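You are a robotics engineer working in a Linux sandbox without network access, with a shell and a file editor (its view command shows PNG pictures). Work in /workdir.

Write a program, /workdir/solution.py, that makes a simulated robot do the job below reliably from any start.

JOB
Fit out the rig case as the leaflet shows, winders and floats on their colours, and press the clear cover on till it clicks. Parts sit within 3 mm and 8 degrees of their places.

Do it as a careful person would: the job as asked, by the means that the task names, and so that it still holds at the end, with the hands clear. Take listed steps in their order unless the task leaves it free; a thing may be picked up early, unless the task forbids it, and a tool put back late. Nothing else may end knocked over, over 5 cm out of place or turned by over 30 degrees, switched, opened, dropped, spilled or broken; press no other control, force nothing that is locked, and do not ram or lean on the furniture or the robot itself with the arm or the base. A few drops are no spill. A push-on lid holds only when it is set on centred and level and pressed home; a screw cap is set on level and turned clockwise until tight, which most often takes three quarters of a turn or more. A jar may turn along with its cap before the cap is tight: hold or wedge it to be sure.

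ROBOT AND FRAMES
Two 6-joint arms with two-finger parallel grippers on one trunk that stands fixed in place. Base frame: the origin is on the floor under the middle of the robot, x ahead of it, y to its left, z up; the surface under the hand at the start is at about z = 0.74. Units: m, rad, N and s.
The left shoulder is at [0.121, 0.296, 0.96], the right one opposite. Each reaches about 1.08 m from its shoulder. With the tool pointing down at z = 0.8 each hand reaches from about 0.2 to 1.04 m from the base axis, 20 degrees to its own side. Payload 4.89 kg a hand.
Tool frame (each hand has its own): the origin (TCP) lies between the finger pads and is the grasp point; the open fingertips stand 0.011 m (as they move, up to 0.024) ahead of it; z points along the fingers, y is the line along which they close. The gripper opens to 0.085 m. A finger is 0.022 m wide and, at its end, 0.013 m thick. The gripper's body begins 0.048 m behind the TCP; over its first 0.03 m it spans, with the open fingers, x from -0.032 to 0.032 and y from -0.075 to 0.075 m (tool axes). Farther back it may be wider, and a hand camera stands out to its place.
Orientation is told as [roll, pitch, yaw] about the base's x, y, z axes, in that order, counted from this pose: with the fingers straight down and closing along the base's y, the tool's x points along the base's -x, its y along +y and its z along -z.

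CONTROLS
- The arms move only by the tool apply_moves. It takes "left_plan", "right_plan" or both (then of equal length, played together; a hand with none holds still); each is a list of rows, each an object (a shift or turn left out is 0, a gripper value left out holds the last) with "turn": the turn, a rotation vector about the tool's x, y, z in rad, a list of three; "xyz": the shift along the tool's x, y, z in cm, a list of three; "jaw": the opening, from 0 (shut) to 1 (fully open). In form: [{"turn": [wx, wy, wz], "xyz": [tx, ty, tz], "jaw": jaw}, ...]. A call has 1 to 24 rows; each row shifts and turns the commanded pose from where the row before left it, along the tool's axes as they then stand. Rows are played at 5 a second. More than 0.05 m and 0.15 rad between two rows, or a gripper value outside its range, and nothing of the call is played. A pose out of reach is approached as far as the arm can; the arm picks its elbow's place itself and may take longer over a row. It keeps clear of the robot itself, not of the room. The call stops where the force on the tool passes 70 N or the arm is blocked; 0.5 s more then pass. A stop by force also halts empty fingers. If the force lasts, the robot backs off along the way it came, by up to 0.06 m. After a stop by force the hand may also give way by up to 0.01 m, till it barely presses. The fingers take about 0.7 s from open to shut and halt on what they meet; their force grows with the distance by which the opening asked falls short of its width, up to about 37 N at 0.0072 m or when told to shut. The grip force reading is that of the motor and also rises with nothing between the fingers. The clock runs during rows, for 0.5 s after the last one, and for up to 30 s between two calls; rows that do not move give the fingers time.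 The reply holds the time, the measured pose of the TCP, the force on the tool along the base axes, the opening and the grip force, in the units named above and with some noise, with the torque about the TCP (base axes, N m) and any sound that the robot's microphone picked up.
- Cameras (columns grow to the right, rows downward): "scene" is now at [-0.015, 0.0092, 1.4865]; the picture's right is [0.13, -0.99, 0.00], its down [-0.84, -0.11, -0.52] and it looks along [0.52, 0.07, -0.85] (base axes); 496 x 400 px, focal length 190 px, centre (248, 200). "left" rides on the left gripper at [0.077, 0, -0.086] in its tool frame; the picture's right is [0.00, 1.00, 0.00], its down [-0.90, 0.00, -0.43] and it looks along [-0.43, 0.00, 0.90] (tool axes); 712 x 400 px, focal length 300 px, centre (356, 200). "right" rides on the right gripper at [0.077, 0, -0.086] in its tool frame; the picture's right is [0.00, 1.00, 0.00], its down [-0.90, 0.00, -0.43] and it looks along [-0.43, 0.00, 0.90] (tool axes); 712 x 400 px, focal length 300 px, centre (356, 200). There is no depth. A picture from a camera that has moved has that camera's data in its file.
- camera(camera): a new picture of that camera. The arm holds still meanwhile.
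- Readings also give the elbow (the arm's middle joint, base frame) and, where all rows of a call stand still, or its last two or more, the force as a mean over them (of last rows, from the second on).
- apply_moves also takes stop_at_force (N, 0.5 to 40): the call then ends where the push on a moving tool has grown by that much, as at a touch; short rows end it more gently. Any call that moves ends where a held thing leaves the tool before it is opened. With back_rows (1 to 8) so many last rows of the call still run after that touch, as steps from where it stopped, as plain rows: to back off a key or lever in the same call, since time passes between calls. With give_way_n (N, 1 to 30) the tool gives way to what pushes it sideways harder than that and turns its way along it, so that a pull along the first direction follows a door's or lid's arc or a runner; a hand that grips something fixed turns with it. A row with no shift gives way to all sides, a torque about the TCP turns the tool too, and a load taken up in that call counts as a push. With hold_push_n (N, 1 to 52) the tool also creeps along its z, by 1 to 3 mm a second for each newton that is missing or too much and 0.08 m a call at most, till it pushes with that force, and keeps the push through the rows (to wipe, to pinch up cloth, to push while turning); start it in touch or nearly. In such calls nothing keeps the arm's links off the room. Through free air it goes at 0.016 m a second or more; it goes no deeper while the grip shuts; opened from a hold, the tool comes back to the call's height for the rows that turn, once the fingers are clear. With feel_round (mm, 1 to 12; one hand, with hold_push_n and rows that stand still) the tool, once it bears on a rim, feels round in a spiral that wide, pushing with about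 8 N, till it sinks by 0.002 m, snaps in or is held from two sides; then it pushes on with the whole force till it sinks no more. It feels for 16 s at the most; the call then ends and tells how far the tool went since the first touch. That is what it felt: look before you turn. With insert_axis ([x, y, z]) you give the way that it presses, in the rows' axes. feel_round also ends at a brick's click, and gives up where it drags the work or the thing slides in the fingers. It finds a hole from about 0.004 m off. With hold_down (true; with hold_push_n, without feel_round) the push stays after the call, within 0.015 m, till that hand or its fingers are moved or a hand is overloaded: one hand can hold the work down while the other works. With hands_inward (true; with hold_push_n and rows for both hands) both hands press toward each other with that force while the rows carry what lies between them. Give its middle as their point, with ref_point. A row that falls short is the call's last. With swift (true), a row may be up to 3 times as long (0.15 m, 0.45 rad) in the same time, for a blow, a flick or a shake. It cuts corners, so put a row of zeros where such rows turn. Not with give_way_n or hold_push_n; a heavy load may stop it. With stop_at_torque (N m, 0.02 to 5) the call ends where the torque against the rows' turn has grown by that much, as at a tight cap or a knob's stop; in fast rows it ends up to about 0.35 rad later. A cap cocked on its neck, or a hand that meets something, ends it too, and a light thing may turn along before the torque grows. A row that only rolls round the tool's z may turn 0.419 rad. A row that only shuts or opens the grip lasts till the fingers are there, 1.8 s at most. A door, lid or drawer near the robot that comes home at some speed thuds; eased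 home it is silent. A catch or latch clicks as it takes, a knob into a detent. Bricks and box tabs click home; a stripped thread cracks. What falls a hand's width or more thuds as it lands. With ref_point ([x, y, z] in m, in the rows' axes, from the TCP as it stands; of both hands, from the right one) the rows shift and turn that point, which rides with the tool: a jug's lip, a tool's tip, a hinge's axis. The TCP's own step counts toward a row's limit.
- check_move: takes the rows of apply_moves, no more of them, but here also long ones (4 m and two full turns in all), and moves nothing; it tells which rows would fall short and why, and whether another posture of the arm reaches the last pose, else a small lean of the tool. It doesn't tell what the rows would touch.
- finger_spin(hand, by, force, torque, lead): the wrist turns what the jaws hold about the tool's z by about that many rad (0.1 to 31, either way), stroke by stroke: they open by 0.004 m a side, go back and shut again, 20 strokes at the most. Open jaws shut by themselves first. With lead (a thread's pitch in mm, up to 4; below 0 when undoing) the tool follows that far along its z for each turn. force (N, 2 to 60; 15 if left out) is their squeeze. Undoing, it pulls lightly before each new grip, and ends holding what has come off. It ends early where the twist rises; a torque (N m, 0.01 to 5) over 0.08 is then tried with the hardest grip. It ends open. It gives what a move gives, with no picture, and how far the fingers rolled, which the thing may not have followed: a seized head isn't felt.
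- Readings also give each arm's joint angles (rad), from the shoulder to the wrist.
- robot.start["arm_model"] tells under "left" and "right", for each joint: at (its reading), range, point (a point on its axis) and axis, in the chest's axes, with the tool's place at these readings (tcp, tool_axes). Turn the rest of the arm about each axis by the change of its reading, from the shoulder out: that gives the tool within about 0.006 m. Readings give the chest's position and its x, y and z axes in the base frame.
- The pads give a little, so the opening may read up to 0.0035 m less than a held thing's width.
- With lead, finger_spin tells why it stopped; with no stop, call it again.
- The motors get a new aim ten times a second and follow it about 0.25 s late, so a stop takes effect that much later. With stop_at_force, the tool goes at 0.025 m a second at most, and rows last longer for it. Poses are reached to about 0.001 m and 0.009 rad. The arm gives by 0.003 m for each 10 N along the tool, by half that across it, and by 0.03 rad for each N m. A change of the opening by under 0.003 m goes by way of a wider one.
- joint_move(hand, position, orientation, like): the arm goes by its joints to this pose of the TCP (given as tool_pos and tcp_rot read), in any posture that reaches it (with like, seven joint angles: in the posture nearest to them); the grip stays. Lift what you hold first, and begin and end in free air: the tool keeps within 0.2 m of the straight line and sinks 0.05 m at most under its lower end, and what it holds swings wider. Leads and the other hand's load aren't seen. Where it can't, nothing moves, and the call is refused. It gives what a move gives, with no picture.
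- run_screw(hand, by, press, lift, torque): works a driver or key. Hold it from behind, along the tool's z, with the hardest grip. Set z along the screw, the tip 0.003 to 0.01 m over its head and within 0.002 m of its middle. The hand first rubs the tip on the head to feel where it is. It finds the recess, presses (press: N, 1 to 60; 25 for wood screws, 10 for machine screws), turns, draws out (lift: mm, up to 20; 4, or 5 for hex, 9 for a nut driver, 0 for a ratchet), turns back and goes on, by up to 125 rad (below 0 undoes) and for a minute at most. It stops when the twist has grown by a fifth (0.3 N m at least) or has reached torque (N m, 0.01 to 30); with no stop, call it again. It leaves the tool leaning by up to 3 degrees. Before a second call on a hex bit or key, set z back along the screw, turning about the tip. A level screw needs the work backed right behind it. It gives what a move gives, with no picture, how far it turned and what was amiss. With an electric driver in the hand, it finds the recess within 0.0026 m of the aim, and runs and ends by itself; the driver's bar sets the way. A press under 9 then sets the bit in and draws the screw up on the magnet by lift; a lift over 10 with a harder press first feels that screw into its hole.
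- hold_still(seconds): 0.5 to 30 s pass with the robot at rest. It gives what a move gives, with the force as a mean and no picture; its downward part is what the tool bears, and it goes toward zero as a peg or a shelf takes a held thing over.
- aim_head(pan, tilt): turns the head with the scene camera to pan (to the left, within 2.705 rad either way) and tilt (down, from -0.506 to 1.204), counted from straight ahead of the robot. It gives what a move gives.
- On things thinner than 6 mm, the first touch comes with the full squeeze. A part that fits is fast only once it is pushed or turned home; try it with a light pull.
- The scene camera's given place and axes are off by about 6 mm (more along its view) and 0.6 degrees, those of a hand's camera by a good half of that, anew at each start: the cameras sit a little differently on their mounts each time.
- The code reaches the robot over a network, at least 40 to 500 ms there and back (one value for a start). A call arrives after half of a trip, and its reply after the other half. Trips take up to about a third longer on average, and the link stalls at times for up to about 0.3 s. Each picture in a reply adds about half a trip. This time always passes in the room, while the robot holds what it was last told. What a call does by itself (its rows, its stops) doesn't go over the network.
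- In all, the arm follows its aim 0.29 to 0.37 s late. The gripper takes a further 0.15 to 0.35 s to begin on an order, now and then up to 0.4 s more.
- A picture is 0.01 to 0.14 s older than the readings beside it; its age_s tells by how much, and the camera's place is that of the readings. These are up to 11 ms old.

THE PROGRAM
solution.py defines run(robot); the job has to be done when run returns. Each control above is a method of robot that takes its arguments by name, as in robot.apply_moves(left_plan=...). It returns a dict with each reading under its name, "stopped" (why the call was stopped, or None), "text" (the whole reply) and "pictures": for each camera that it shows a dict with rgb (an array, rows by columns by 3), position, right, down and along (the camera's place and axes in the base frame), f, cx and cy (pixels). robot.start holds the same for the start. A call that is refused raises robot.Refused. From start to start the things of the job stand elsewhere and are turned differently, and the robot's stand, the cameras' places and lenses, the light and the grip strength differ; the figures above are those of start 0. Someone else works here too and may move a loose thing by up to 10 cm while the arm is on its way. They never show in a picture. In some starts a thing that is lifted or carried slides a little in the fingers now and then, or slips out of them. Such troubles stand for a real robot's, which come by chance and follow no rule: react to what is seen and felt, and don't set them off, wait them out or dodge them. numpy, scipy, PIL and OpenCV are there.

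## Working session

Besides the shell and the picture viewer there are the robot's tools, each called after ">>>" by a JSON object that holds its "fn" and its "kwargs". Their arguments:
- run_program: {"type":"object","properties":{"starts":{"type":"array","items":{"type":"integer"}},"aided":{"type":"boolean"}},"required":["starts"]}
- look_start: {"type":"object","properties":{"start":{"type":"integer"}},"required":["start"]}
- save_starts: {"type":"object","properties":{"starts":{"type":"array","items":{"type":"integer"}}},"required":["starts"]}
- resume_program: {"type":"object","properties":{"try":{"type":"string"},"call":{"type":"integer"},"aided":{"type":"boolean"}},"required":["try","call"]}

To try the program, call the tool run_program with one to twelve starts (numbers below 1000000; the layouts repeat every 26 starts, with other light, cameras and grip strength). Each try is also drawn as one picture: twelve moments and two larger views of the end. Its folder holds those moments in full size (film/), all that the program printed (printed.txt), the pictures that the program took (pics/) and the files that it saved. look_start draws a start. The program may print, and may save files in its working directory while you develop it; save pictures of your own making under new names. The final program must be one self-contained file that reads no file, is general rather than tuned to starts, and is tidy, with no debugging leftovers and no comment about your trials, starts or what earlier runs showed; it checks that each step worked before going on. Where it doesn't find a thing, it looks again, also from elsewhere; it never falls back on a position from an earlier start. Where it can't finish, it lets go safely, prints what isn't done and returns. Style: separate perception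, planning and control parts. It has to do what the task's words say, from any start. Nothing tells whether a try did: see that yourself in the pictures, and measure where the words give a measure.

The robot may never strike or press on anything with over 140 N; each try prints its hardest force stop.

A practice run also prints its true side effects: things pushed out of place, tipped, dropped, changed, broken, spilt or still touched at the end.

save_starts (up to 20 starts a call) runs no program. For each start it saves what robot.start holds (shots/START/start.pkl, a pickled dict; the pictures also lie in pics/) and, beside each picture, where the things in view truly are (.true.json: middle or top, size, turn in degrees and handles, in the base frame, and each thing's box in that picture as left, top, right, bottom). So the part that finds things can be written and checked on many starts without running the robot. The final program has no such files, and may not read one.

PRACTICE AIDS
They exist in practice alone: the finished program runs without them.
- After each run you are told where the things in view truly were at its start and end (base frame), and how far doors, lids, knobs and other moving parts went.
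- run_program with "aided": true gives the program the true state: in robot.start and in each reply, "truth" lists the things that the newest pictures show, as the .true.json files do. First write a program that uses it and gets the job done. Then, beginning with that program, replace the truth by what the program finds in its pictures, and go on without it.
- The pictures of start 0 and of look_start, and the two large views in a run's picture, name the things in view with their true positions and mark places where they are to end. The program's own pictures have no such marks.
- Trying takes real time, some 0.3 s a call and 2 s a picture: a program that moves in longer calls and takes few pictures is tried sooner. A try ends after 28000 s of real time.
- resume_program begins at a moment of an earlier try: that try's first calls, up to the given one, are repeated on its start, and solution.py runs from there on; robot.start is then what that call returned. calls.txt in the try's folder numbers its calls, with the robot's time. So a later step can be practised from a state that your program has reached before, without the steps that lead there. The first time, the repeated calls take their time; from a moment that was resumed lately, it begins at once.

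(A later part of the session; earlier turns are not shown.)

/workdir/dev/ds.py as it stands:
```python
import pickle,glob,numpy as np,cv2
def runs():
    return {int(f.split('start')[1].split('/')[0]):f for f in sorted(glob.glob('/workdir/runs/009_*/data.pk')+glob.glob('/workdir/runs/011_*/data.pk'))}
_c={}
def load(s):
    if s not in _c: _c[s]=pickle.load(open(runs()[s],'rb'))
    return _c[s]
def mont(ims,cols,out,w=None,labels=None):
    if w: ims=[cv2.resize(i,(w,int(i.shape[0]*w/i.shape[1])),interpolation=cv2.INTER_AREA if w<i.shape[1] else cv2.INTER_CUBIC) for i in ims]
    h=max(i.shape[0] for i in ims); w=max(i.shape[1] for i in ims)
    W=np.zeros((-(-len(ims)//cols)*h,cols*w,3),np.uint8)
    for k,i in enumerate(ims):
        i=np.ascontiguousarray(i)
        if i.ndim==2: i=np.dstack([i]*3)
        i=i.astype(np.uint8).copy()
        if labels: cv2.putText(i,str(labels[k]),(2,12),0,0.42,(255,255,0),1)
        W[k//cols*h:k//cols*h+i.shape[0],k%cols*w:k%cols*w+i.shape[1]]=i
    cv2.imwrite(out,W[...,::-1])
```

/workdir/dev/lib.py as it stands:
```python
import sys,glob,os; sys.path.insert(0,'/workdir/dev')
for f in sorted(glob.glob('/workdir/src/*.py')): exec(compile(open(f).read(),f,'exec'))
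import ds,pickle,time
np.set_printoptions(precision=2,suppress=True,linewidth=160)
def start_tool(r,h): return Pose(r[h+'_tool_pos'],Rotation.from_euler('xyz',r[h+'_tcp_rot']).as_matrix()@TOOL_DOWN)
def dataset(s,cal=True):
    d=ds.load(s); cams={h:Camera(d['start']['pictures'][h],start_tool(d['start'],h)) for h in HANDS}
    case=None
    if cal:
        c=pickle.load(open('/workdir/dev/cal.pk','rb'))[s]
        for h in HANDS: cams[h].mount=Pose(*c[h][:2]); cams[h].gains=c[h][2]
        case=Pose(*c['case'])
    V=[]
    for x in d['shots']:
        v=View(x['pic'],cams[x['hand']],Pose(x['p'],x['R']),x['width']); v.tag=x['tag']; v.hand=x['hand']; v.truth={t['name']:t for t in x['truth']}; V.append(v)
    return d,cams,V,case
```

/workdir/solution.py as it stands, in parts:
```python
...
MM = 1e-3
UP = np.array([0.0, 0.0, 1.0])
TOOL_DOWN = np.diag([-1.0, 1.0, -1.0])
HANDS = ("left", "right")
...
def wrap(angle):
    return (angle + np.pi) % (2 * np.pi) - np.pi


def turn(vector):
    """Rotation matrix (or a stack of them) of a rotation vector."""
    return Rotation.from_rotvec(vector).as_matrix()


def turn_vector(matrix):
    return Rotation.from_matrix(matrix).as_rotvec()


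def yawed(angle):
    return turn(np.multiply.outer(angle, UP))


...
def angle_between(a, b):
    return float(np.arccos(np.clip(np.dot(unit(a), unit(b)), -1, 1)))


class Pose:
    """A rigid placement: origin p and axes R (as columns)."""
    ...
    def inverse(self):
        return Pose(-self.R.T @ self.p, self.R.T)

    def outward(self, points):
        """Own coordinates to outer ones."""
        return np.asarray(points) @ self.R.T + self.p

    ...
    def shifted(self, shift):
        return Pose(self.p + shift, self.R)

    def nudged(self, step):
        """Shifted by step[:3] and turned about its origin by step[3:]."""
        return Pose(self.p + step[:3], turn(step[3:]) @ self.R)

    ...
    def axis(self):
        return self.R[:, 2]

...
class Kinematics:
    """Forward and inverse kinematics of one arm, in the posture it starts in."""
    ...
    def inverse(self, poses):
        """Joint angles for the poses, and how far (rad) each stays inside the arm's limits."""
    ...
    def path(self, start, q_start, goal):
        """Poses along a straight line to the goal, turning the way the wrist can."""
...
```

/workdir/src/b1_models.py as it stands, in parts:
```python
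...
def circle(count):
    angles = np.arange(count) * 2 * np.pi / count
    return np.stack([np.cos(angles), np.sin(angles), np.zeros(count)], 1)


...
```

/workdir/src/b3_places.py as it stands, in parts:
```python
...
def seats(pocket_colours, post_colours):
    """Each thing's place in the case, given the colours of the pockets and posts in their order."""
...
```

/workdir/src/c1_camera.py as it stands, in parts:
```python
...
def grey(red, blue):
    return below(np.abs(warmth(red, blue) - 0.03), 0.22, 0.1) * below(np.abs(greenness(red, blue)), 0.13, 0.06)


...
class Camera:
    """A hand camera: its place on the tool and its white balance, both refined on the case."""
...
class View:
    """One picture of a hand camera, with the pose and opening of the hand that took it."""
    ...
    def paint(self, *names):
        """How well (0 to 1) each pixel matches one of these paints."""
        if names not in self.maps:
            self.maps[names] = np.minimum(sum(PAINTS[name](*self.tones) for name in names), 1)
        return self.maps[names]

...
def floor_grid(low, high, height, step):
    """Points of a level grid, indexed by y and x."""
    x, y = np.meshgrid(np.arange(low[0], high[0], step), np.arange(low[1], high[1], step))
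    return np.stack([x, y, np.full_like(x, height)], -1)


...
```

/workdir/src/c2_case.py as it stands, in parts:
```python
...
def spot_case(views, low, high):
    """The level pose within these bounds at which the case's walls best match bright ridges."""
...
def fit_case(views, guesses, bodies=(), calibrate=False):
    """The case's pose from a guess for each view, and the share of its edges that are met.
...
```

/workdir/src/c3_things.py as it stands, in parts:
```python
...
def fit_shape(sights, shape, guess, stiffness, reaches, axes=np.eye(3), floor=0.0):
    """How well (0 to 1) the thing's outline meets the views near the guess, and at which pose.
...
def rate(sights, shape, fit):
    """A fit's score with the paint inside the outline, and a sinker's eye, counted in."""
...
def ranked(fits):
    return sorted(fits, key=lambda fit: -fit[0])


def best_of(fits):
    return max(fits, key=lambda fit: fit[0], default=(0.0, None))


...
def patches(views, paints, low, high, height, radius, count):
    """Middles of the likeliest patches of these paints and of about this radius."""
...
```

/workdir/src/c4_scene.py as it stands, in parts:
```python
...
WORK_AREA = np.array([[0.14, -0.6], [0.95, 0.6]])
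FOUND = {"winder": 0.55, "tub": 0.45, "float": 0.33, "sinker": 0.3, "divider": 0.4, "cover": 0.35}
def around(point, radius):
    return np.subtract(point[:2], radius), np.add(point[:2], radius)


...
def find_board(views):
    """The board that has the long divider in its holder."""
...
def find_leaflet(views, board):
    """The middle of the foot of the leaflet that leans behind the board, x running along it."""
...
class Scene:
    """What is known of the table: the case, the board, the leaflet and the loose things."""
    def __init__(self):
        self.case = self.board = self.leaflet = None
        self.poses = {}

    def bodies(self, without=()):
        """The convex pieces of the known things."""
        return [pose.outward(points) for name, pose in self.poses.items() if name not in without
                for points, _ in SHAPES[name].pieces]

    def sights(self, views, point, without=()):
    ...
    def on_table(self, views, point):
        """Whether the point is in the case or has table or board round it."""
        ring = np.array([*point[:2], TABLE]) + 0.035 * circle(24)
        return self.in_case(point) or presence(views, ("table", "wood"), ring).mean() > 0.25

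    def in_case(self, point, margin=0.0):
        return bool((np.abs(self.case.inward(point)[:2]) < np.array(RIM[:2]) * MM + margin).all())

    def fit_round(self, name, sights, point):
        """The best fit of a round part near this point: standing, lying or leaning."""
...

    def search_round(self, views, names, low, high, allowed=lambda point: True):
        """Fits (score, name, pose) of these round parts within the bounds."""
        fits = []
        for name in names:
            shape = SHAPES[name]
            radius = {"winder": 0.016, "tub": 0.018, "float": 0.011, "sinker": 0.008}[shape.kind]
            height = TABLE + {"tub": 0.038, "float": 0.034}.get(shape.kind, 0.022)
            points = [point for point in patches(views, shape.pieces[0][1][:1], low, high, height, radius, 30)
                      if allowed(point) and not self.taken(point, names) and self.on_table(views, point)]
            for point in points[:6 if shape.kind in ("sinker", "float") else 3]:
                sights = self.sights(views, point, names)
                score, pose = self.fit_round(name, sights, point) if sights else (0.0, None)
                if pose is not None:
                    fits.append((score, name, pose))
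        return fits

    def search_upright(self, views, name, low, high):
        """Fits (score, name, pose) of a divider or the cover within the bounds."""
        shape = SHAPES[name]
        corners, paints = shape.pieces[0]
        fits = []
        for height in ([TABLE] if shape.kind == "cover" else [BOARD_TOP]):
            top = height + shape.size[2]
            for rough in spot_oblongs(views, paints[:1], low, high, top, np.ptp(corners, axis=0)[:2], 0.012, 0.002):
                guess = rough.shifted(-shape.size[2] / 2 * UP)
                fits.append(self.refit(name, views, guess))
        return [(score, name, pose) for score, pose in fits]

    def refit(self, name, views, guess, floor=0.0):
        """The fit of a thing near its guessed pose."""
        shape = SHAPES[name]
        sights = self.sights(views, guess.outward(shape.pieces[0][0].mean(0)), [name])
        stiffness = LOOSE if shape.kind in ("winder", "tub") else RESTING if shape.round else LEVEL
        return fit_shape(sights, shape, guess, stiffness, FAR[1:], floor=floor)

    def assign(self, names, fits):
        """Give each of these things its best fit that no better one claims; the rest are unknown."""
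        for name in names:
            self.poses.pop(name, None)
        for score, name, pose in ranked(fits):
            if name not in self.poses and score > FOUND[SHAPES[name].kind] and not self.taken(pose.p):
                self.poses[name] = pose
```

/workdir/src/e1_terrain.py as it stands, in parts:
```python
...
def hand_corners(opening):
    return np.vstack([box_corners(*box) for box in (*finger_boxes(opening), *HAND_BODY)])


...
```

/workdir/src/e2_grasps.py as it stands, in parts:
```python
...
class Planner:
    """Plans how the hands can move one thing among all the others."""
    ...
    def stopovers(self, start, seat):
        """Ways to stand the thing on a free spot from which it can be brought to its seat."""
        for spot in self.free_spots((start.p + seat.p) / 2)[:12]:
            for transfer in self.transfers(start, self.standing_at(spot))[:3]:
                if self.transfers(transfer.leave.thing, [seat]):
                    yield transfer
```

```bash
cd /workdir; cat > src/f_hand.py <<'E'


# ---------------------------------------------------------------- control: one hand

FULL_OPENING = 0.085
TRAVEL_HEIGHT = TABLE + 0.092
MOST_ROWS = 24


class Setback(Exception):
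    """A step didn't work out; the job looks again and goes on from what it finds."""


def rows_through(start, poses):
    """The rows that lead the tool from the start through these poses."""
    steps = [a.inverse() @ b for a, b in zip([start] + poses, poses)]
    return [{"xyz": (100 * step.p).tolist(), "turn": turn_vector(step.R).tolist()} for step in steps]


def straight(start, shift, step):
    count = max(1, int(np.ceil(np.linalg.norm(shift) / step)))
    return [start.shifted(shift * (k + 1) / count) for k in range(count)]


class Hand:
    """An arm with its gripper and camera. The hands share one dict of the latest readings."""

    def __init__(self, robot, name, readings):
        self.robot, self.name, self.readings = robot, name, readings
        chest = Pose(readings["chest position"], np.array(readings["chest axes"]).T)
        self.arm = Kinematics(readings["arm_model"][name], chest)
        self.camera = Camera(readings["pictures"][name], self.tool)
        self.side = 1 if name == "left" else -1
        self.load = np.zeros((0, 3))
        self.parked = False

    def read(self, what):
        return np.array(self.readings[f"{self.name}_{what}"])

    @property
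    def tool(self):
        return Pose(self.read("tool_pos"), Rotation.from_euler("xyz", self.read("tcp_rot")).as_matrix() @ TOOL_DOWN)

    @property
    def opening(self):
        return float(self.read("gripper_width"))

    def look(self):
        return View(self.robot.camera(camera=self.name)["pictures"][self.name], self.camera, self.tool, self.opening)

    def play(self, rows, **options):
        """Play the rows; False if the robot stopped short."""
        self.parked = False
        for first in range(0, len(rows), MOST_ROWS):
            reply = self.robot.apply_moves(**{f"{self.name}_plan": rows[first:first + MOST_ROWS]}, **options)
            self.readings.update(reply)
            if reply["stopped"]:
                return False
        return True

    def follow(self, poses, rest=1, **options):
        return self.play(rows_through(self.tool, poses) + [{}] * rest, **options)

    def set_opening(self, opening):
        self.play([{"jaw": float(np.clip(opening / FULL_OPENING, 0, 1))}, {}, {}])

    def raised(self, pose):
        """The pose, lifted if need be till hand and load pass over everything."""
        lowest = pose.outward(np.vstack([hand_corners(0.02), self.load]))[:, 2].min()
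        return pose.shifted(max(0.0, TRAVEL_HEIGHT - lowest) * UP)

    def rise(self):
        tool = self.tool
        shift = self.raised(tool).p - tool.p
        return shift[2] < 3 * MM or self.follow(straight(tool, shift, 0.015))

    def route(self, waypoints):
        """Poses at travel height from where the hand is over each of the waypoints."""
        poses, joints = [self.raised(self.tool)], self.read("joint angles")[self.arm.live]
        for waypoint in map(self.raised, waypoints):
            poses += map(self.raised, self.arm.path(poses[-1], joints, waypoint))
            joints = self.arm.inverse([waypoint])[0][0]
        return poses

    def in_reach(self, poses):
        """Whether the robot itself finds these poses within reach, in this order."""
        picked = np.unique(np.linspace(0, len(poses) - 1, MOST_ROWS).round().astype(int))
        rows = rows_through(self.tool, [poses[k] for k in picked])
        try:
            return "every row is in reach" in self.robot.check_move(**{f"{self.name}_plan": rows})["text"]
        except self.robot.Refused:
            return False

    def way_to(self, goal):
        """A checked route to over the goal, straight or else bent away from the robot; or None."""
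        if self.arm.inverse([self.raised(goal)])[1][0] < 0.03:
            return None
        middle = (self.tool.p + goal.p) / 2
        detour = Pose([max(middle[0], 0.42), middle[1], max(middle[2], 0.9)], TOOL_DOWN)
        for waypoints in ([goal], [detour, goal]):
            poses = self.route(waypoints)
            if self.in_reach(poses + [goal]):
                return poses[1:]
        return None

    def travel(self, goal):
        """Go up and across to over the goal; False, with no move made, if there is no way."""
        if not self.rise():
            raise Setback("the hand was stopped on its way up")
        poses = self.way_to(goal)
        if poses is not None and not self.follow(poses, rest=3):
            raise Setback("the hand was stopped on its way")
        return poses is not None

    def park(self):
        if not self.parked:
            self.parked = self.travel(Pose([0.4, 0.38 * self.side, 1.4], TOOL_DOWN))

    def trim(self, goal):
        """Bring the tool to a nearby pose as exactly as the arm allows."""
        for _ in range(3):
            tool = self.tool
            shift, rest = goal.p - tool.p, turn_vector(goal.R @ tool.R.T)
            if np.linalg.norm(shift) < 0.25 * MM and np.linalg.norm(rest) < 0.002:
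                return
            count = int(max(np.linalg.norm(shift) / 0.01, np.linalg.norm(rest) / 0.05)) + 1
            steps = [tool.nudged(np.r_[shift, rest] * (k + 1) / count) for k in range(count)]
            if not self.follow(steps, rest=2):
                raise Setback("the hand was stopped while it took aim")

    def feel(self, shift, force, step):
        """Move by this shift in short steps; False if a touch of this force ended it."""
        return self.follow(straight(self.tool, shift, step), rest=0, stop_at_force=force)
E
cat > src/g_lookout.py <<'E'


# ---------------------------------------------------------------- control: looking round

LOOK_DOWN = 0.44
OVERVIEWS = ((0.5, 0.22, 0.25), (0.42, 0.15, LOOK_DOWN), (0.45, 0.45, 0.3))
CALIBRATION_VIEWS = ((0.0, 0.3, 0.0), (1.5, 0.1, 0.06), (1.5, 0.2, -0.08), (0.0, 0.0, 0.08),
                     (-1.5, 0.2, 0.08), (-1.5, 0.0, -0.06))
SURE = {"winder": 0.6, "tub": 0.55, "float": 0.42, "sinker": 0.38, "divider": 0.45, "cover": 0.45}


def leaning(yaw, pitch):
    return yawed(yaw) @ turn([0, pitch, 0]) @ TOOL_DOWN


def camera_at(hand, place, axes):
    """The tool pose with these axes that brings the hand's camera to this place."""
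    return Pose(place - axes @ hand.camera.mount.p, axes)


class Lookout:
    """Takes the hand cameras round and keeps the scene up to date."""

    def __init__(self, hands):
        self.hands, self.scene = hands, Scene()
        self.calibrated = {}
        self.hand = hands["right"]

    def use(self, hand):
        """Make this the working hand; the other one gets out of its way."""
        for other in self.hands.values():
            if other is not hand:
                other.park()
        self.hand = hand
        return hand

    def view_from(self, hand, poses):
        """A list with the view from the first of these poses that the hand gets to, or an empty one."""
        for pose in poses:
            if hand.arm.inverse([pose])[1][0] > 0.05 and self.use(hand).travel(pose):
                return [hand.look()]
        return []

    def ready_hands(self):
        return sorted(self.calibrated.values(), key=lambda hand: hand is not self.hand)

    def overview(self, hand, stations):
        return [view for x, y, pitch in stations for view in
                self.view_from(hand, [camera_at(hand, [x, y * hand.side, TABLE + 0.51], leaning(0, pitch))])]

    def calibrate(self, hand):
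        """Refine the hand camera's mount and white balance on the empty case; returns the views."""
        views, guesses = [], []
        for yaw, pitch, aside in CALIBRATION_VIEWS:
            case, poses = self.scene.case, []
            for spin in (0, 0.4, -0.4):
                axes = leaning(wrap(2 * case.yaw + np.pi) / 2 + yaw + spin, pitch)
                right, down, along = (axes @ hand.camera.mount.R).T
                poses.append(camera_at(hand, case.p - 0.22 * along + 0.04 * down + aside * right, axes))
            for view in self.view_from(hand, poses):
                guess, score = fit_case([view], [spot_case([view], *around(case.p, 0.13))])
                if score < 0.5:
                    continue
                if np.linalg.norm(guess.p - case.p) > 0.02 or abs(wrap(guess.yaw - case.yaw)) > 0.06:
                    self.scene.case = guess
                    return self.calibrate(hand)
                views.append(view)
                guesses.append(guess)
        if len(views) >= 4:
            self.scene.case, score = fit_case(views, guesses, calibrate=True)
            print("calibrated", hand.name, len(views), round(score, 2))  #DBG
            hand.camera.gains = white_balance(views, self.scene.case)
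            self.calibrated[hand.name] = hand
        return views

    def get_bearings(self):
        """Find the case and the board, calibrate the cameras, and survey the table."""
        scene, overviews = self.scene, []
        for stations in (OVERVIEWS[:2], OVERVIEWS[2:]):
            for hand in (self.hands["right"], self.hands["left"]):
                views = self.overview(hand, stations)
                overviews += views
                if scene.case is None:
                    fits = [fit_case([view], [spot_case([view], *WORK_AREA)])[::-1] for view in views]
                    print("case", [round(f[0], 2) for f in fits])  #DBG
                    score, case = best_of(fits)
                    scene.case = case if score > 0.4 else None
                if scene.case is not None and hand.name not in self.calibrated:
                    views = self.calibrate(hand)
                    if hand.name in self.calibrated:
                        scene.seats = seats(*read_colours(views, scene.case))
            scene.board = find_board(overviews) if self.calibrated else None
            if scene.board is not None:
                break
        else:
            return False
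        views = self.survey(scene.board.p, 0.3)
        scene.leaflet = find_leaflet(overviews + views, scene.board)
        scene.assign(["cover"], scene.search(overviews, ["cover"], *WORK_AREA))
        for name, place in HOLDERS.items():
            scene.assign([name], [(*scene.refit(name, views, scene.board @ Pose(place)), name)])
        for kinds in (("winder", "tub"), ("float",), ("sinker",)):
            names = [name for name in SHAPES if SHAPES[name].kind in kinds]
            scene.assign(names, scene.search(views, names, *around(scene.board.p, 0.32)))
        return True

    def survey(self, middle, radius):
        """Views from straight above that cover this radius round a point."""
        spread = radius - 0.13
        offsets = ((-0.45, 0.75), (0.4, 0.75), (1.0, 0.6), (1.0, -0.7), (0.4, -0.85), (-0.45, -0.85))
        if spread < 0.05:
            spread, offsets = 0.06, ((-0.5, 1.0), (1.0, 0.0), (-0.5, -1.0))
        views = []
        for offset in offsets:
            x, y = middle[:2] + spread * np.array(offset)
            for hand in self.ready_hands():
                place = [max(x, 0.27), y, TABLE + 0.36]
                taken = self.view_from(hand, [camera_at(hand, place, leaning(yaw, LOOK_DOWN)) for yaw in (0, 0.6, -0.6)])
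                views += taken
                if taken:
                    break
        return views

    def close_views(self, point, facings):
        """Two views from close over the point, taken from well apart and near these yaws."""
        for hand in self.ready_hands():
            views = []
            for facing in facings:
                yaws = sorted(np.arange(-np.pi, np.pi, np.pi / 8), key=lambda yaw: abs(wrap(yaw - facing)))
                poses = [Pose([*point[:2], TABLE + 0.125], leaning(yaw, 0)) for yaw in yaws]
                views += self.view_from(hand, [pose for pose in poses if pose.outward([0.09, 0, 0])[0] > 0.17 and all(
                    angle_between(pose.R[:, 0], view.tool.R[:, 0]) > 1.1 for view in views)][:8])
            if len(views) == len(facings):
                return views
        return []

    def examine(self, name, guess):
        """Look closely for the thing near this pose; returns the views if it is there."""
        scene = self.scene
        facing = wrap(2 * guess.yaw) / 2 if not SHAPES[name].round else 0.0
        views = self.close_views(guess.p, (facing - 0.7, facing + 0.7))
        if not views:
            return []
        fits = scene.search(views, [name], *around(guess.p, 0.03)) + [(*scene.refit(name, views, guess), name)]
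        score, pose, _ = best_of([fit for fit in fits if not scene.taken(fit[1].p, [name])] + [(0, None, name)])
        note("examine", name, score, pose)  #DBG
        if score < SURE[SHAPES[name].kind]:
            return []
        scene.poses[name] = pose
        scene.refresh(views, pose.p, name)
        return views

    def locate(self, name):
        """Find the thing where it was last seen, else nearby, else anywhere; returns close views of it."""
        scene = self.scene
        last = scene.poses.pop(name, None)
        views = self.examine(name, last) if last is not None else []
        areas = [(last.p, 0.14)] * (last is not None) + [(scene.board.p, 0.32), (scene.case.p, 0.32)]
        for middle, radius in areas:
            if views:
                break
            fits = scene.search(self.survey(middle, radius), [name], *around(middle, radius))
            for score, pose, _ in ranked(fits)[:3]:
                if not views and score > 0.7 * FOUND[SHAPES[name].kind]:
                    views = self.examine(name, pose)
        return views

    def track_case(self, view, hidden=()):
        """Update the case's pose from a view; False if the view doesn't show it well enough."""
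        scene = self.scene
        bodies = scene.bodies() + list(hidden)
        case, score = fit_case([view], [scene.case], bodies)
        if score < 0.6:
            case, score = max((case, score), fit_case([view], [spot_case([view], *around(case.p, 0.13))], hidden),
                              key=lambda fit: fit[1])
        note("case", "case", score, case)  #DBG
        if score > 0.45:
            scene.move_case(case)
        return score > 0.45
E
cat > src/h_job.py <<'E'


# ---------------------------------------------------------------- control: the job

ENTRY = {"short divider": 44 * MM, "cover": 40 * MM}


class Job:
    def __init__(self, robot):
        readings = dict(robot.start)
        self.hands = {name: Hand(robot, name, readings) for name in HANDS}
        self.lookout = Lookout(self.hands)
        self.scene = self.lookout.scene

    def choose(self, transfers):
        """The first transfer, favouring the working hand, that the robot finds within reach."""
        transfers = sorted(transfers, key=lambda way: way.cost + 2.5 * (way.hand != self.lookout.hand.name))
        tried = []
        for transfer in transfers:
            if len(tried) < 12 and transfer.take not in tried:
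                hand = self.lookout.use(self.hands[transfer.hand])
                if hand.way_to(transfer.take.tool) is None:
                    tried.append(transfer.take)
                elif hand.in_reach(hand.route([transfer.leave.tool]) + [transfer.leave.tool]):
                    return transfer
        return None

    def take(self, name, transfer, views):
        """Grip the thing and lift it; returns its pose in the hand."""
        scene, hand, shape = self.scene, self.hands[transfer.hand], SHAPES[name]
        goal = transfer.take.tool
        hand.set_opening(transfer.take.opening)
        if not hand.travel(goal):
            raise Setback("no way to it")
        view = hand.look()
        score, pose = scene.refit(name, [view], scene.poses[name])
        note("confirm", name, score, pose)  #DBG
        if score < 0.6 * SURE[shape.kind]:
            raise Setback("it isn't where it was")
        for height in (0.025, 0.0):
            hand.trim(Pose([*goal.p[:2], hand.tool.p[2]], goal.R))
            if not hand.feel((goal.p[2] + height - hand.tool.p[2]) * UP, 4, 4 * MM):
                raise Setback("the fingers touched something on the way down")
        hand.trim(goal)
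        hand.set_opening(0)
        print("   width", hand.opening, transfer.grip.width, hand.read("gripper_force"))  #DBG
        held = transfer.grip.tool.inverse()
        hand.load = held.outward(shape.points)
        del scene.poses[name]
        if not hand.rise():
            raise Setback("it was lost")
        return held

    def let_go(self, hand, opening):
        hand.set_opening(opening)
        hand.load = np.zeros((0, 3))
        hand.rise()

    def insert(self, name, transfer, held):
        scene, hand, shape = self.scene, self.hands[transfer.hand], SHAPES[name]
        place = scene.case.inverse() @ transfer.leave.thing
        aim = lambda: scene.case @ place @ held.inverse()
        hand.travel(aim())
        for height in (None, ENTRY.get(name, 24 * MM)):
            if height:
                hand.feel((aim().p[2] + height - hand.tool.p[2]) * UP, 4, 4 * MM)
            view = hand.look()
            note("held", name, 0, hand.tool @ held)  #DBG
            self.lookout.track_case(view, [(hand.tool @ held).outward(points) for points, _ in shape.pieces])
            hand.trim(Pose([*aim().p[:2], hand.tool.p[2]], aim().R))
        extra = 0 if name in SHORT_FALL else 3 * MM
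        free = hand.feel((aim().p[2] - extra - hand.tool.p[2]) * UP, 5, 1.2 * MM)
        print("   inserted", free, (hand.tool.p - aim().p) * 1000, hand.read("force"), hand.read("torque"))  #DBG
        if name == "cover":
            hand.look()
            hand.feel(-0.02 * UP, 35, 1 * MM)
            print("   pressed", (hand.tool.p - aim().p) * 1000, hand.readings["text"])  #DBG
        hand.look()  #DBG
        scene.poses[name] = hand.tool @ held
        self.let_go(hand, transfer.leave.opening)
        hand.look()  #DBG
        note("left", name, 0, scene.poses[name])  #DBG
        scene.seated.append(name)
        scene.move_case(scene.case)

    def set_down(self, name, transfer, held):
        hand = self.hands[transfer.hand]
        goal = transfer.leave.thing @ held.inverse()
        hand.travel(goal)
        hand.look()  #DBG
        hand.feel((goal.p[2] + 6 * MM - hand.tool.p[2]) * UP, 4, 4 * MM)
        hand.trim(Pose([*goal.p[:2], hand.tool.p[2]], goal.R))
        free = hand.feel(-9 * MM * UP, 2, 0.6 * MM)
        print("   set down", free, (hand.tool.p - goal.p) * 1000)  #DBG
        self.scene.poses[name] = transfer.leave.thing
        self.let_go(hand, transfer.leave.opening)

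    def fit_part(self, name):
        scene = self.scene
        for _ in range(4):
            try:
                views = self.lookout.locate(name)
                if not views:
                    return False
                planner = Planner({hand.name: hand.arm for hand in self.lookout.ready_hands()}, scene, name)
                seat = (scene.case @ scene.seats[name]).shifted(SHORT_FALL.get(name, 0) * UP)
                transfer = self.choose(planner.transfers(scene.poses[name], [seat]))
                if transfer:
                    self.insert(name, transfer, self.take(name, transfer, views))
                    return True
                transfer = self.choose(itertools.islice(planner.stopovers(scene.poses[name], seat), 6))
                if not transfer:
                    print("no plan")  #DBG
                    return False
                self.set_down(name, transfer, self.take(name, transfer, views))
            except Setback as setback:
                print(f"{name}: {setback}")
                self.let_go(self.lookout.hand, self.lookout.hand.opening + 0.008)
        return False

    def do(self):
        """Returns the names of the things that aren't in place."""
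        if not self.lookout.get_bearings():
            return list(SHAPES)
        for name, pose in self.scene.poses.items(): note("survey", name, 0, pose)  #DBG
        return [name for name in SHAPES if not self.fit_part(name)]


def run(robot):
    job = Job(robot)
    undone = job.do()
    job.lookout.hand.park()
    print("Not done: " + ", ".join(undone) if undone else "The rig case is fitted out and closed.")
E
python3 - <<'E'
import re
p='/workdir/src/c4_scene.py'; s=open(p).read()
s=s.replace('''        self.case = self.board = self.leaflet = None
        self.poses = {}
''','''        self.case = self.board = self.leaflet = None
        self.poses, self.seats, self.seated = {}, {}, []

    def move_case(self, case):
        """Give the case a new pose, and with it the things that sit in it."""
        self.case = case
        self.poses.update({name: case @ self.seats[name] for name in self.seated})
''')
s=s.replace('''    def search_round(self, views, names, low, high, allowed=lambda point: True):
        """Fits (score, name, pose) of these round parts within the bounds."""
        fits = []
        for name in names:
            shape = SHAPES[name]
            radius = {"winder": 0.016, "tub": 0.018, "float": 0.011, "sinker": 0.008}[shape.kind]
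            height = TABLE + {"tub": 0.038, "float": 0.034}.get(shape.kind, 0.022)
            points = [point for point in patches(views, shape.pieces[0][1][:1], low, high, height, radius, 30)
                      if allowed(point) and not self.taken(point, names) and self.on_table(views, point)]
            for point in points[:6 if shape.kind in ("sinker", "float") else 3]:
                sights = self.sights(views, point, names)
                score, pose = self.fit_round(name, sights, point) if sights else (0.0, None)
                if pose is not None:
                    fits.append((score, name, pose))
        return fits
''','''    def search_round(self, views, name, low, high, without):
        """Fits of a round part within the bounds."""
        shape = SHAPES[name]
        radius = {"winder": 0.016, "tub": 0.018, "float": 0.011, "sinker": 0.008}[shape.kind]
        height = TABLE + {"tub": 0.038, "float": 0.034}.get(shape.kind, 0.022)
        points = [point for point in patches(views, shape.pieces[0][1][:1], low, high, height, radius, 40)
                  if not self.in_case(point, 0.005) and not self.taken(point, without) and self.on_table(views, point)]
        sighted = [(self.sights(views, point, without), point) for point in points[:9 if radius < 0.015 else 3]]
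        return [self.fit_round(name, sights, point) for sights, point in sighted if sights]
''')
s=s.replace('''"""Fits (score, name, pose) of a divider or the cover within the bounds."""''','''"""Fits of a divider or the cover within the bounds."""''')
s=s.replace('''        return [(score, name, pose) for score, pose in fits]
''','''        return fits

    def search(self, views, names, low, high):
        """Fits (score, pose, name) of these things within the bounds."""
        return [(score, pose, name) for name in names for score, pose in
                (self.search_round(views, name, low, high, names) if SHAPES[name].round
                 else self.search_upright(views, name, low, high)) if pose is not None]
''')
s=s.replace('''        return fit_shape(sights, shape, guess, stiffness, FAR[1:], floor=floor)
''','''        fit = fit_shape(sights, shape, guess, stiffness, FAR[1:], floor=floor)
        return rate(sights, shape, fit) if shape.round and sights else fit

    def refresh(self, views, point, without):
        """Refine the poses of the loose things near a point."""
        for name, guess in self.poses.items():
            if name != without and name not in self.seated and np.linalg.norm(guess.p - point) < 0.1:
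                score, pose = self.refit(name, views, guess)
                if score > 0.6:
                    self.poses[name] = pose
''')
s=s.replace("for score, name, pose in ranked(fits):","for score, pose, name in ranked(fits):")
open(p,'w').write(s)
p='/workdir/src/c2_case.py'; s=open(p).read()
s+='''

def white_balance(views, case):
    """Gains that make the bare floor of the empty case grey."""
    floor = case.outward(floor_grid((-0.1, -0.018), (0.1, 0.005), CASE_FLOOR * MM, 3 * MM).reshape(-1, 3))
    colours = [view.at(view.raw.astype(np.float32), floor)[view.at(view.clear, floor) > 0.99] for view in views]
    colour = np.median(np.vstack(colours), 0)
    return (colour.mean() / colour).astype(np.float32)


def read_colours(views, case):
    """The colours of the case's pockets and of its posts, in their order."""
    def best_order(colours, marks):
        shown = np.array([[np.mean([view.at(view.paint(colour), case.outward(mark * MM)) for view in views])
                           for colour in colours] for mark in marks])
        order = max(itertools.permutations(range(len(colours))), key=lambda order: shown[range(len(order)), order].sum())
        return [colours[k] for k in order]

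    pocket_floor = floor_grid((-6, -15), (7, 16), CASE_FLOOR, 3).reshape(-1, 3)
    return (best_order(WINDER_COLOURS, [pocket_floor + [x, y, 0] for x, y in POCKETS]),
            best_order(FLOAT_COLOURS, [6 * circle(16) + post[:3] for post in POSTS]))
'''
open(p,'w').write(s)
E
cat > dev/wrap.py <<'E'


import pickle, traceback, time
np.set_printoptions(precision=2, suppress=True, linewidth=200)
_log = []; _truth = {}; _T = {"n": 0}
_names = {"spare hook tub": "tub", "clear cover": "cover"}
def note(what, name, score, pose):
    t = _truth.get(name)
    if pose is None: print(f"  [{_T['n']}]", what, name, "none"); return
    o = f"  [{_T['n']}] {what} {name} {score:.2f} at {(pose.p*1000).round(1)} tilt {np.degrees(np.arccos(np.clip(pose.axis[2],-1,1))):.1f} yaw {np.degrees(pose.yaw):.1f}"
    if t: o += f" | err {((pose.p-t['centre'])*1000).round(1)} true tilt {t['tilt']} yaw {t['yaw']}"
    print(o)
class _Rec:
    def __init__(s, r): s.r = r; s.start = r.start; s.Refused = r.Refused; s.keep("start", {}, r.start)
    def keep(s, m, k, rep):
        d = dict(rep)
        if d.get("pictures"): d["pictures"] = {c: {**p, "rgb": cv2.imencode(".png", np.asarray(p["rgb"]))[1]} for c, p in d["pictures"].items()}
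        for t in d.get("truth") or []: _truth[_names.get(t["name"], t["name"].replace("rig ", ""))] = t
        _log.append((m, k, d)); _T["n"] = len(_log) - 1
        if m == "apply_moves" and (rep["stopped"] and "stop_at_force" not in k): print(f"  [{_T['n']}] STOP", rep["stopped"])
        if m == "apply_moves":
            for key in rep:
                if "sound" in key or "hear" in key: print(f"  [{_T['n']}] SOUND", rep[key])
    def __getattr__(s, m):
        def f(**k):
            rep = getattr(s.r, m)(**k); s.keep(m, k, rep); return rep
        return f
_run = run
def run(robot):
    import builtins
    out = open("log.txt", "w"); real = builtins.print
    def both(*a, **k):
        real(*a, file=out, flush=True)
        if not str(a[0]).startswith((" ", "ca")): real(*a)
    globals()["print"] = both
    try: _run(_Rec(robot))
    except Exception: both("CRASH " + traceback.format_exc()[-1500:])
    finally:
        pickle.dump(_log, open("log.pk", "wb")); both(" cpu", round(time.process_time()))
E
cat > build.sh <<'E'
#!/bin/bash
cd /workdir
if [ "$1" = final ]; then cat src/*.py | grep -v '#DBG' > solution.py; else cat src/*.py dev/wrap.py > solution.py; fi
python3 -c "compile(open('solution.py').read(),'s','exec')"; wc -l solution.py
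E
chmod +x build.sh; ./build.sh
cat > dev/t_q.py <<'E'
exec(open('/workdir/dev/lib.py').read())
for s in ds.runs():
    d,cams,V,_=dataset(s,False); T=d['truth']['rig case']
    o=[]
    for v in [v for v in V if v.tag=='over']:
        c,q=fit_case([v],[spot_case([v],*WORK_AREA)]); o.append((round(float(q),2),round(float(np.linalg.norm(c.p[:2]-T['centre'][:2])*1000))))
    d,cams,V,c=dataset(s)
    print(s,o,read_colours([v for v in V if v.tag=='calib' and v.hand=='right'],c)==(list(WINDER_COLOURS),list(FLOAT_COLOURS)))
E
python3 dev/t_q.py
```

```text
1661 solution.py
27 [(0.82, 7), (0.71, 7), (0.94, 5)] True
43 [(0.97, 1), (0.89, 1), (0.98, 1)] True
26 [(0.93, 6), (0.79, 6), (0.79, 5)] True
28 [(0.63, 4), (0.71, 5), (0.74, 5)] True
30 [(0.93, 2), (0.97, 1), (0.95, 2)] True
31 [(0.8, 1), (0.88, 1), (0.54, 17)] True
34 [(0.88, 5), (0.89, 5), (0.94, 5)] True
38 [(0.58, 1), (0.65, 1), (0.68, 7)] True
39 [(0.93, 3), (0.95, 4), (0.98, 7)] True
40 [(0.97, 2), (0.96, 3), (0.98, 7)] True
41 [(0.8, 2), (0.66, 3), (0.61, 8)] True
48 [(0.89, 3), (0.84, 2), (0.92, 4)] True
50 [(0.81, 5), (0.75, 6), (0.76, 4)] True
```

>>> {"fn": "run_program", "kwargs": {"starts": [0,7], "aided": true}}

```text
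start 0: the program ran to its end; ended at 1034 s after 635 calls; force stops 1, the hardest at 82 N; side effects: case tray is still touched; case cover is still touched; picture: runs/013_start0/film.png
truly, at the start (base frame, m): rig case middle [0.328, -0.082, 0.752], turned -92.0 degrees; long divider middle [0.44, 0.245, 0.77], turned -90.0 degrees; short divider middle [0.315, 0.315, 0.77], turned -90.0 degrees; red rig winder middle [0.474, 0.18, 0.775], turned -166.0 degrees; orange rig winder middle [0.318, 0.199, 0.775], turned -172.0 degrees; yellow rig winder middle [0.624, 0.138, 0.766], turned 136.0 degrees; green rig winder middle [0.253, 0.295, 0.766], turned -179.0 degrees; blue rig winder middle [0.527, 0.404, 0.775], turned 24.0 degrees; spare hook tub middle [0.504, 0.077, 0.766], turned 20.0 degrees; large sinker middle [0.377, 0.344, 0.771], turned 43.0 degrees; orange float middle [0.376, 0.231, 0.776], turned 179.0 degrees; white float middle [0.465, 0.44, 0.767], turned 144.0 degrees; clear cover middle [0.52, -0.098, 0.782], turned -97.0 degrees; case leaflet middle [0.778, 0.092, 0.873], turned -93.0 degrees; case parts board middle [0.42, 0.245, 0.753], turned -90.0 degrees
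truly, at the end (base frame, m): rig case middle [0.236, -0.069, 0.752], turned -90.0 degrees; long divider middle [0.235, -0.069, 0.766], turned -90.0 degrees; short divider middle [0.2, -0.087, 0.766], turned -180.0 degrees; red rig winder middle [0.264, 0.028, 0.777], turned -91.0 degrees; orange rig winder middle [0.264, -0.006, 0.777], turned -91.0 degrees; yellow rig winder middle [0.264, -0.04, 0.778], turned 90.0 degrees; green rig winder middle [0.263, -0.074, 0.778], turned -90.0 degrees; blue rig winder middle [0.263, -0.108, 0.778], turned -90.0 degrees; spare hook tub middle [0.27, -0.156, 0.762], turned 33.0 degrees; small sinker middle [0.197, 0.024, 0.763], turned -137.0 degrees; large sinker middle [0.197, -0.054, 0.767], turned -29.0 degrees; orange float middle [0.196, -0.119, 0.772], turned 108.0 degrees; white float middle [0.196, -0.161, 0.772], turned 67.0 degrees; clear cover middle [0.352, -0.081, 0.83], turned -91.0 degrees; yellow beaded hook middle [0.327, -0.408, 0.756], turned -82.0 degrees; case parts board middle [0.42, 0.245, 0.753], turned -90.0 degrees
no plan
cover: the hand was stopped while it took aim
CRASH Traceback (most recent call last):
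  File "solution.py", line 1658, in run
    try: _run(_Rec(robot))
         ~~~~^^^^^^^^^^^^^
  File "solution.py", line 1620, in run
    undone = job.do()
  File "solution.py", line 1615, in do
    return [name for name in SHAPES if not self.fit_part(name)]
                                           ~~~~~~~~~~~~~^^^^^^
  File "solution.py", line 1591, in fit_part
    views = self.lookout.locate(name)
  File "solution.py", line 1468, in locate
    areas = [(last.p, 0.14)] * (last is not None) + [(scene.board.p, 0.32), (scene.case.p, 0.32)]
              ^^^^^^
AttributeError: 'NoneType' object has no attribute 'p'

start 7: the program ran to its end; ended at 951 s after 648 calls; force stops 0; side effects: case tray is still touched; picture: runs/013_start7/film.png
truly, at the start (base frame, m): rig case middle [0.345, -0.235, 0.752], turned -85.0 degrees; long divider middle [0.44, 0.095, 0.77], turned -90.0 degrees; short divider middle [0.315, 0.165, 0.77], turned -90.0 degrees; red rig winder middle [0.498, -0.051, 0.775], turned -85.0 degrees; orange rig winder middle [0.481, 0.149, 0.775], turned -176.0 degrees; yellow rig winder middle [0.654, 0.222, 0.766], turned -64.0 degrees; green rig winder middle [0.533, 0.236, 0.775], turned -63.0 degrees; blue rig winder middle [0.375, 0.129, 0.775], turned -5.0 degrees; spare hook tub middle [0.27, 0.009, 0.763], turned -132.0 degrees; small sinker middle [0.61, 0.031, 0.758], turned 107.0 degrees; medium sinker middle [0.37, -0.071, 0.769], turned -82.0 degrees; large sinker middle [0.615, -0.029, 0.762], turned -11.0 degrees; orange float middle [0.251, 0.113, 0.767], turned 140.0 degrees; white float middle [0.473, 0.248, 0.776], turned -28.0 degrees; clear cover middle [0.58, -0.267, 0.782], turned -107.0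 degrees; case parts board middle [0.42, 0.095, 0.753], turned -90.0 degrees
truly, at the end (base frame, m): rig case middle [0.237, -0.232, 0.752], turned -89.0 degrees; long divider middle [0.237, -0.232, 0.766], turned -89.0 degrees; short divider middle [0.201, -0.251, 0.765], turned -179.0 degrees; red rig winder middle [0.27, -0.134, 0.773], turned -89.0 degrees; orange rig winder middle [0.272, -0.168, 0.773], turned 91.0 degrees; yellow rig winder middle [0.271, -0.202, 0.773], turned -89.0 degrees; green rig winder middle [0.272, -0.236, 0.773], turned -89.0 degrees; blue rig winder middle [0.272, -0.271, 0.773], turned -89.0 degrees; spare hook tub middle [0.272, -0.319, 0.764], turned -176.0 degrees; small sinker middle [0.197, -0.14, 0.761], turned 66.0 degrees; medium sinker middle [0.197, -0.177, 0.763], turned -97.0 degrees; large sinker middle [0.198, -0.218, 0.765], turned -39.0 degrees; orange float middle [0.197, -0.282, 0.771], turned 121.0 degrees; white float middle [0.198, -0.325, 0.771], turned -66.0 degrees; clear cover middle [0.412, -0.224, 0.782], turned -94.0 degrees
The rig case is fitted out and closed.
```

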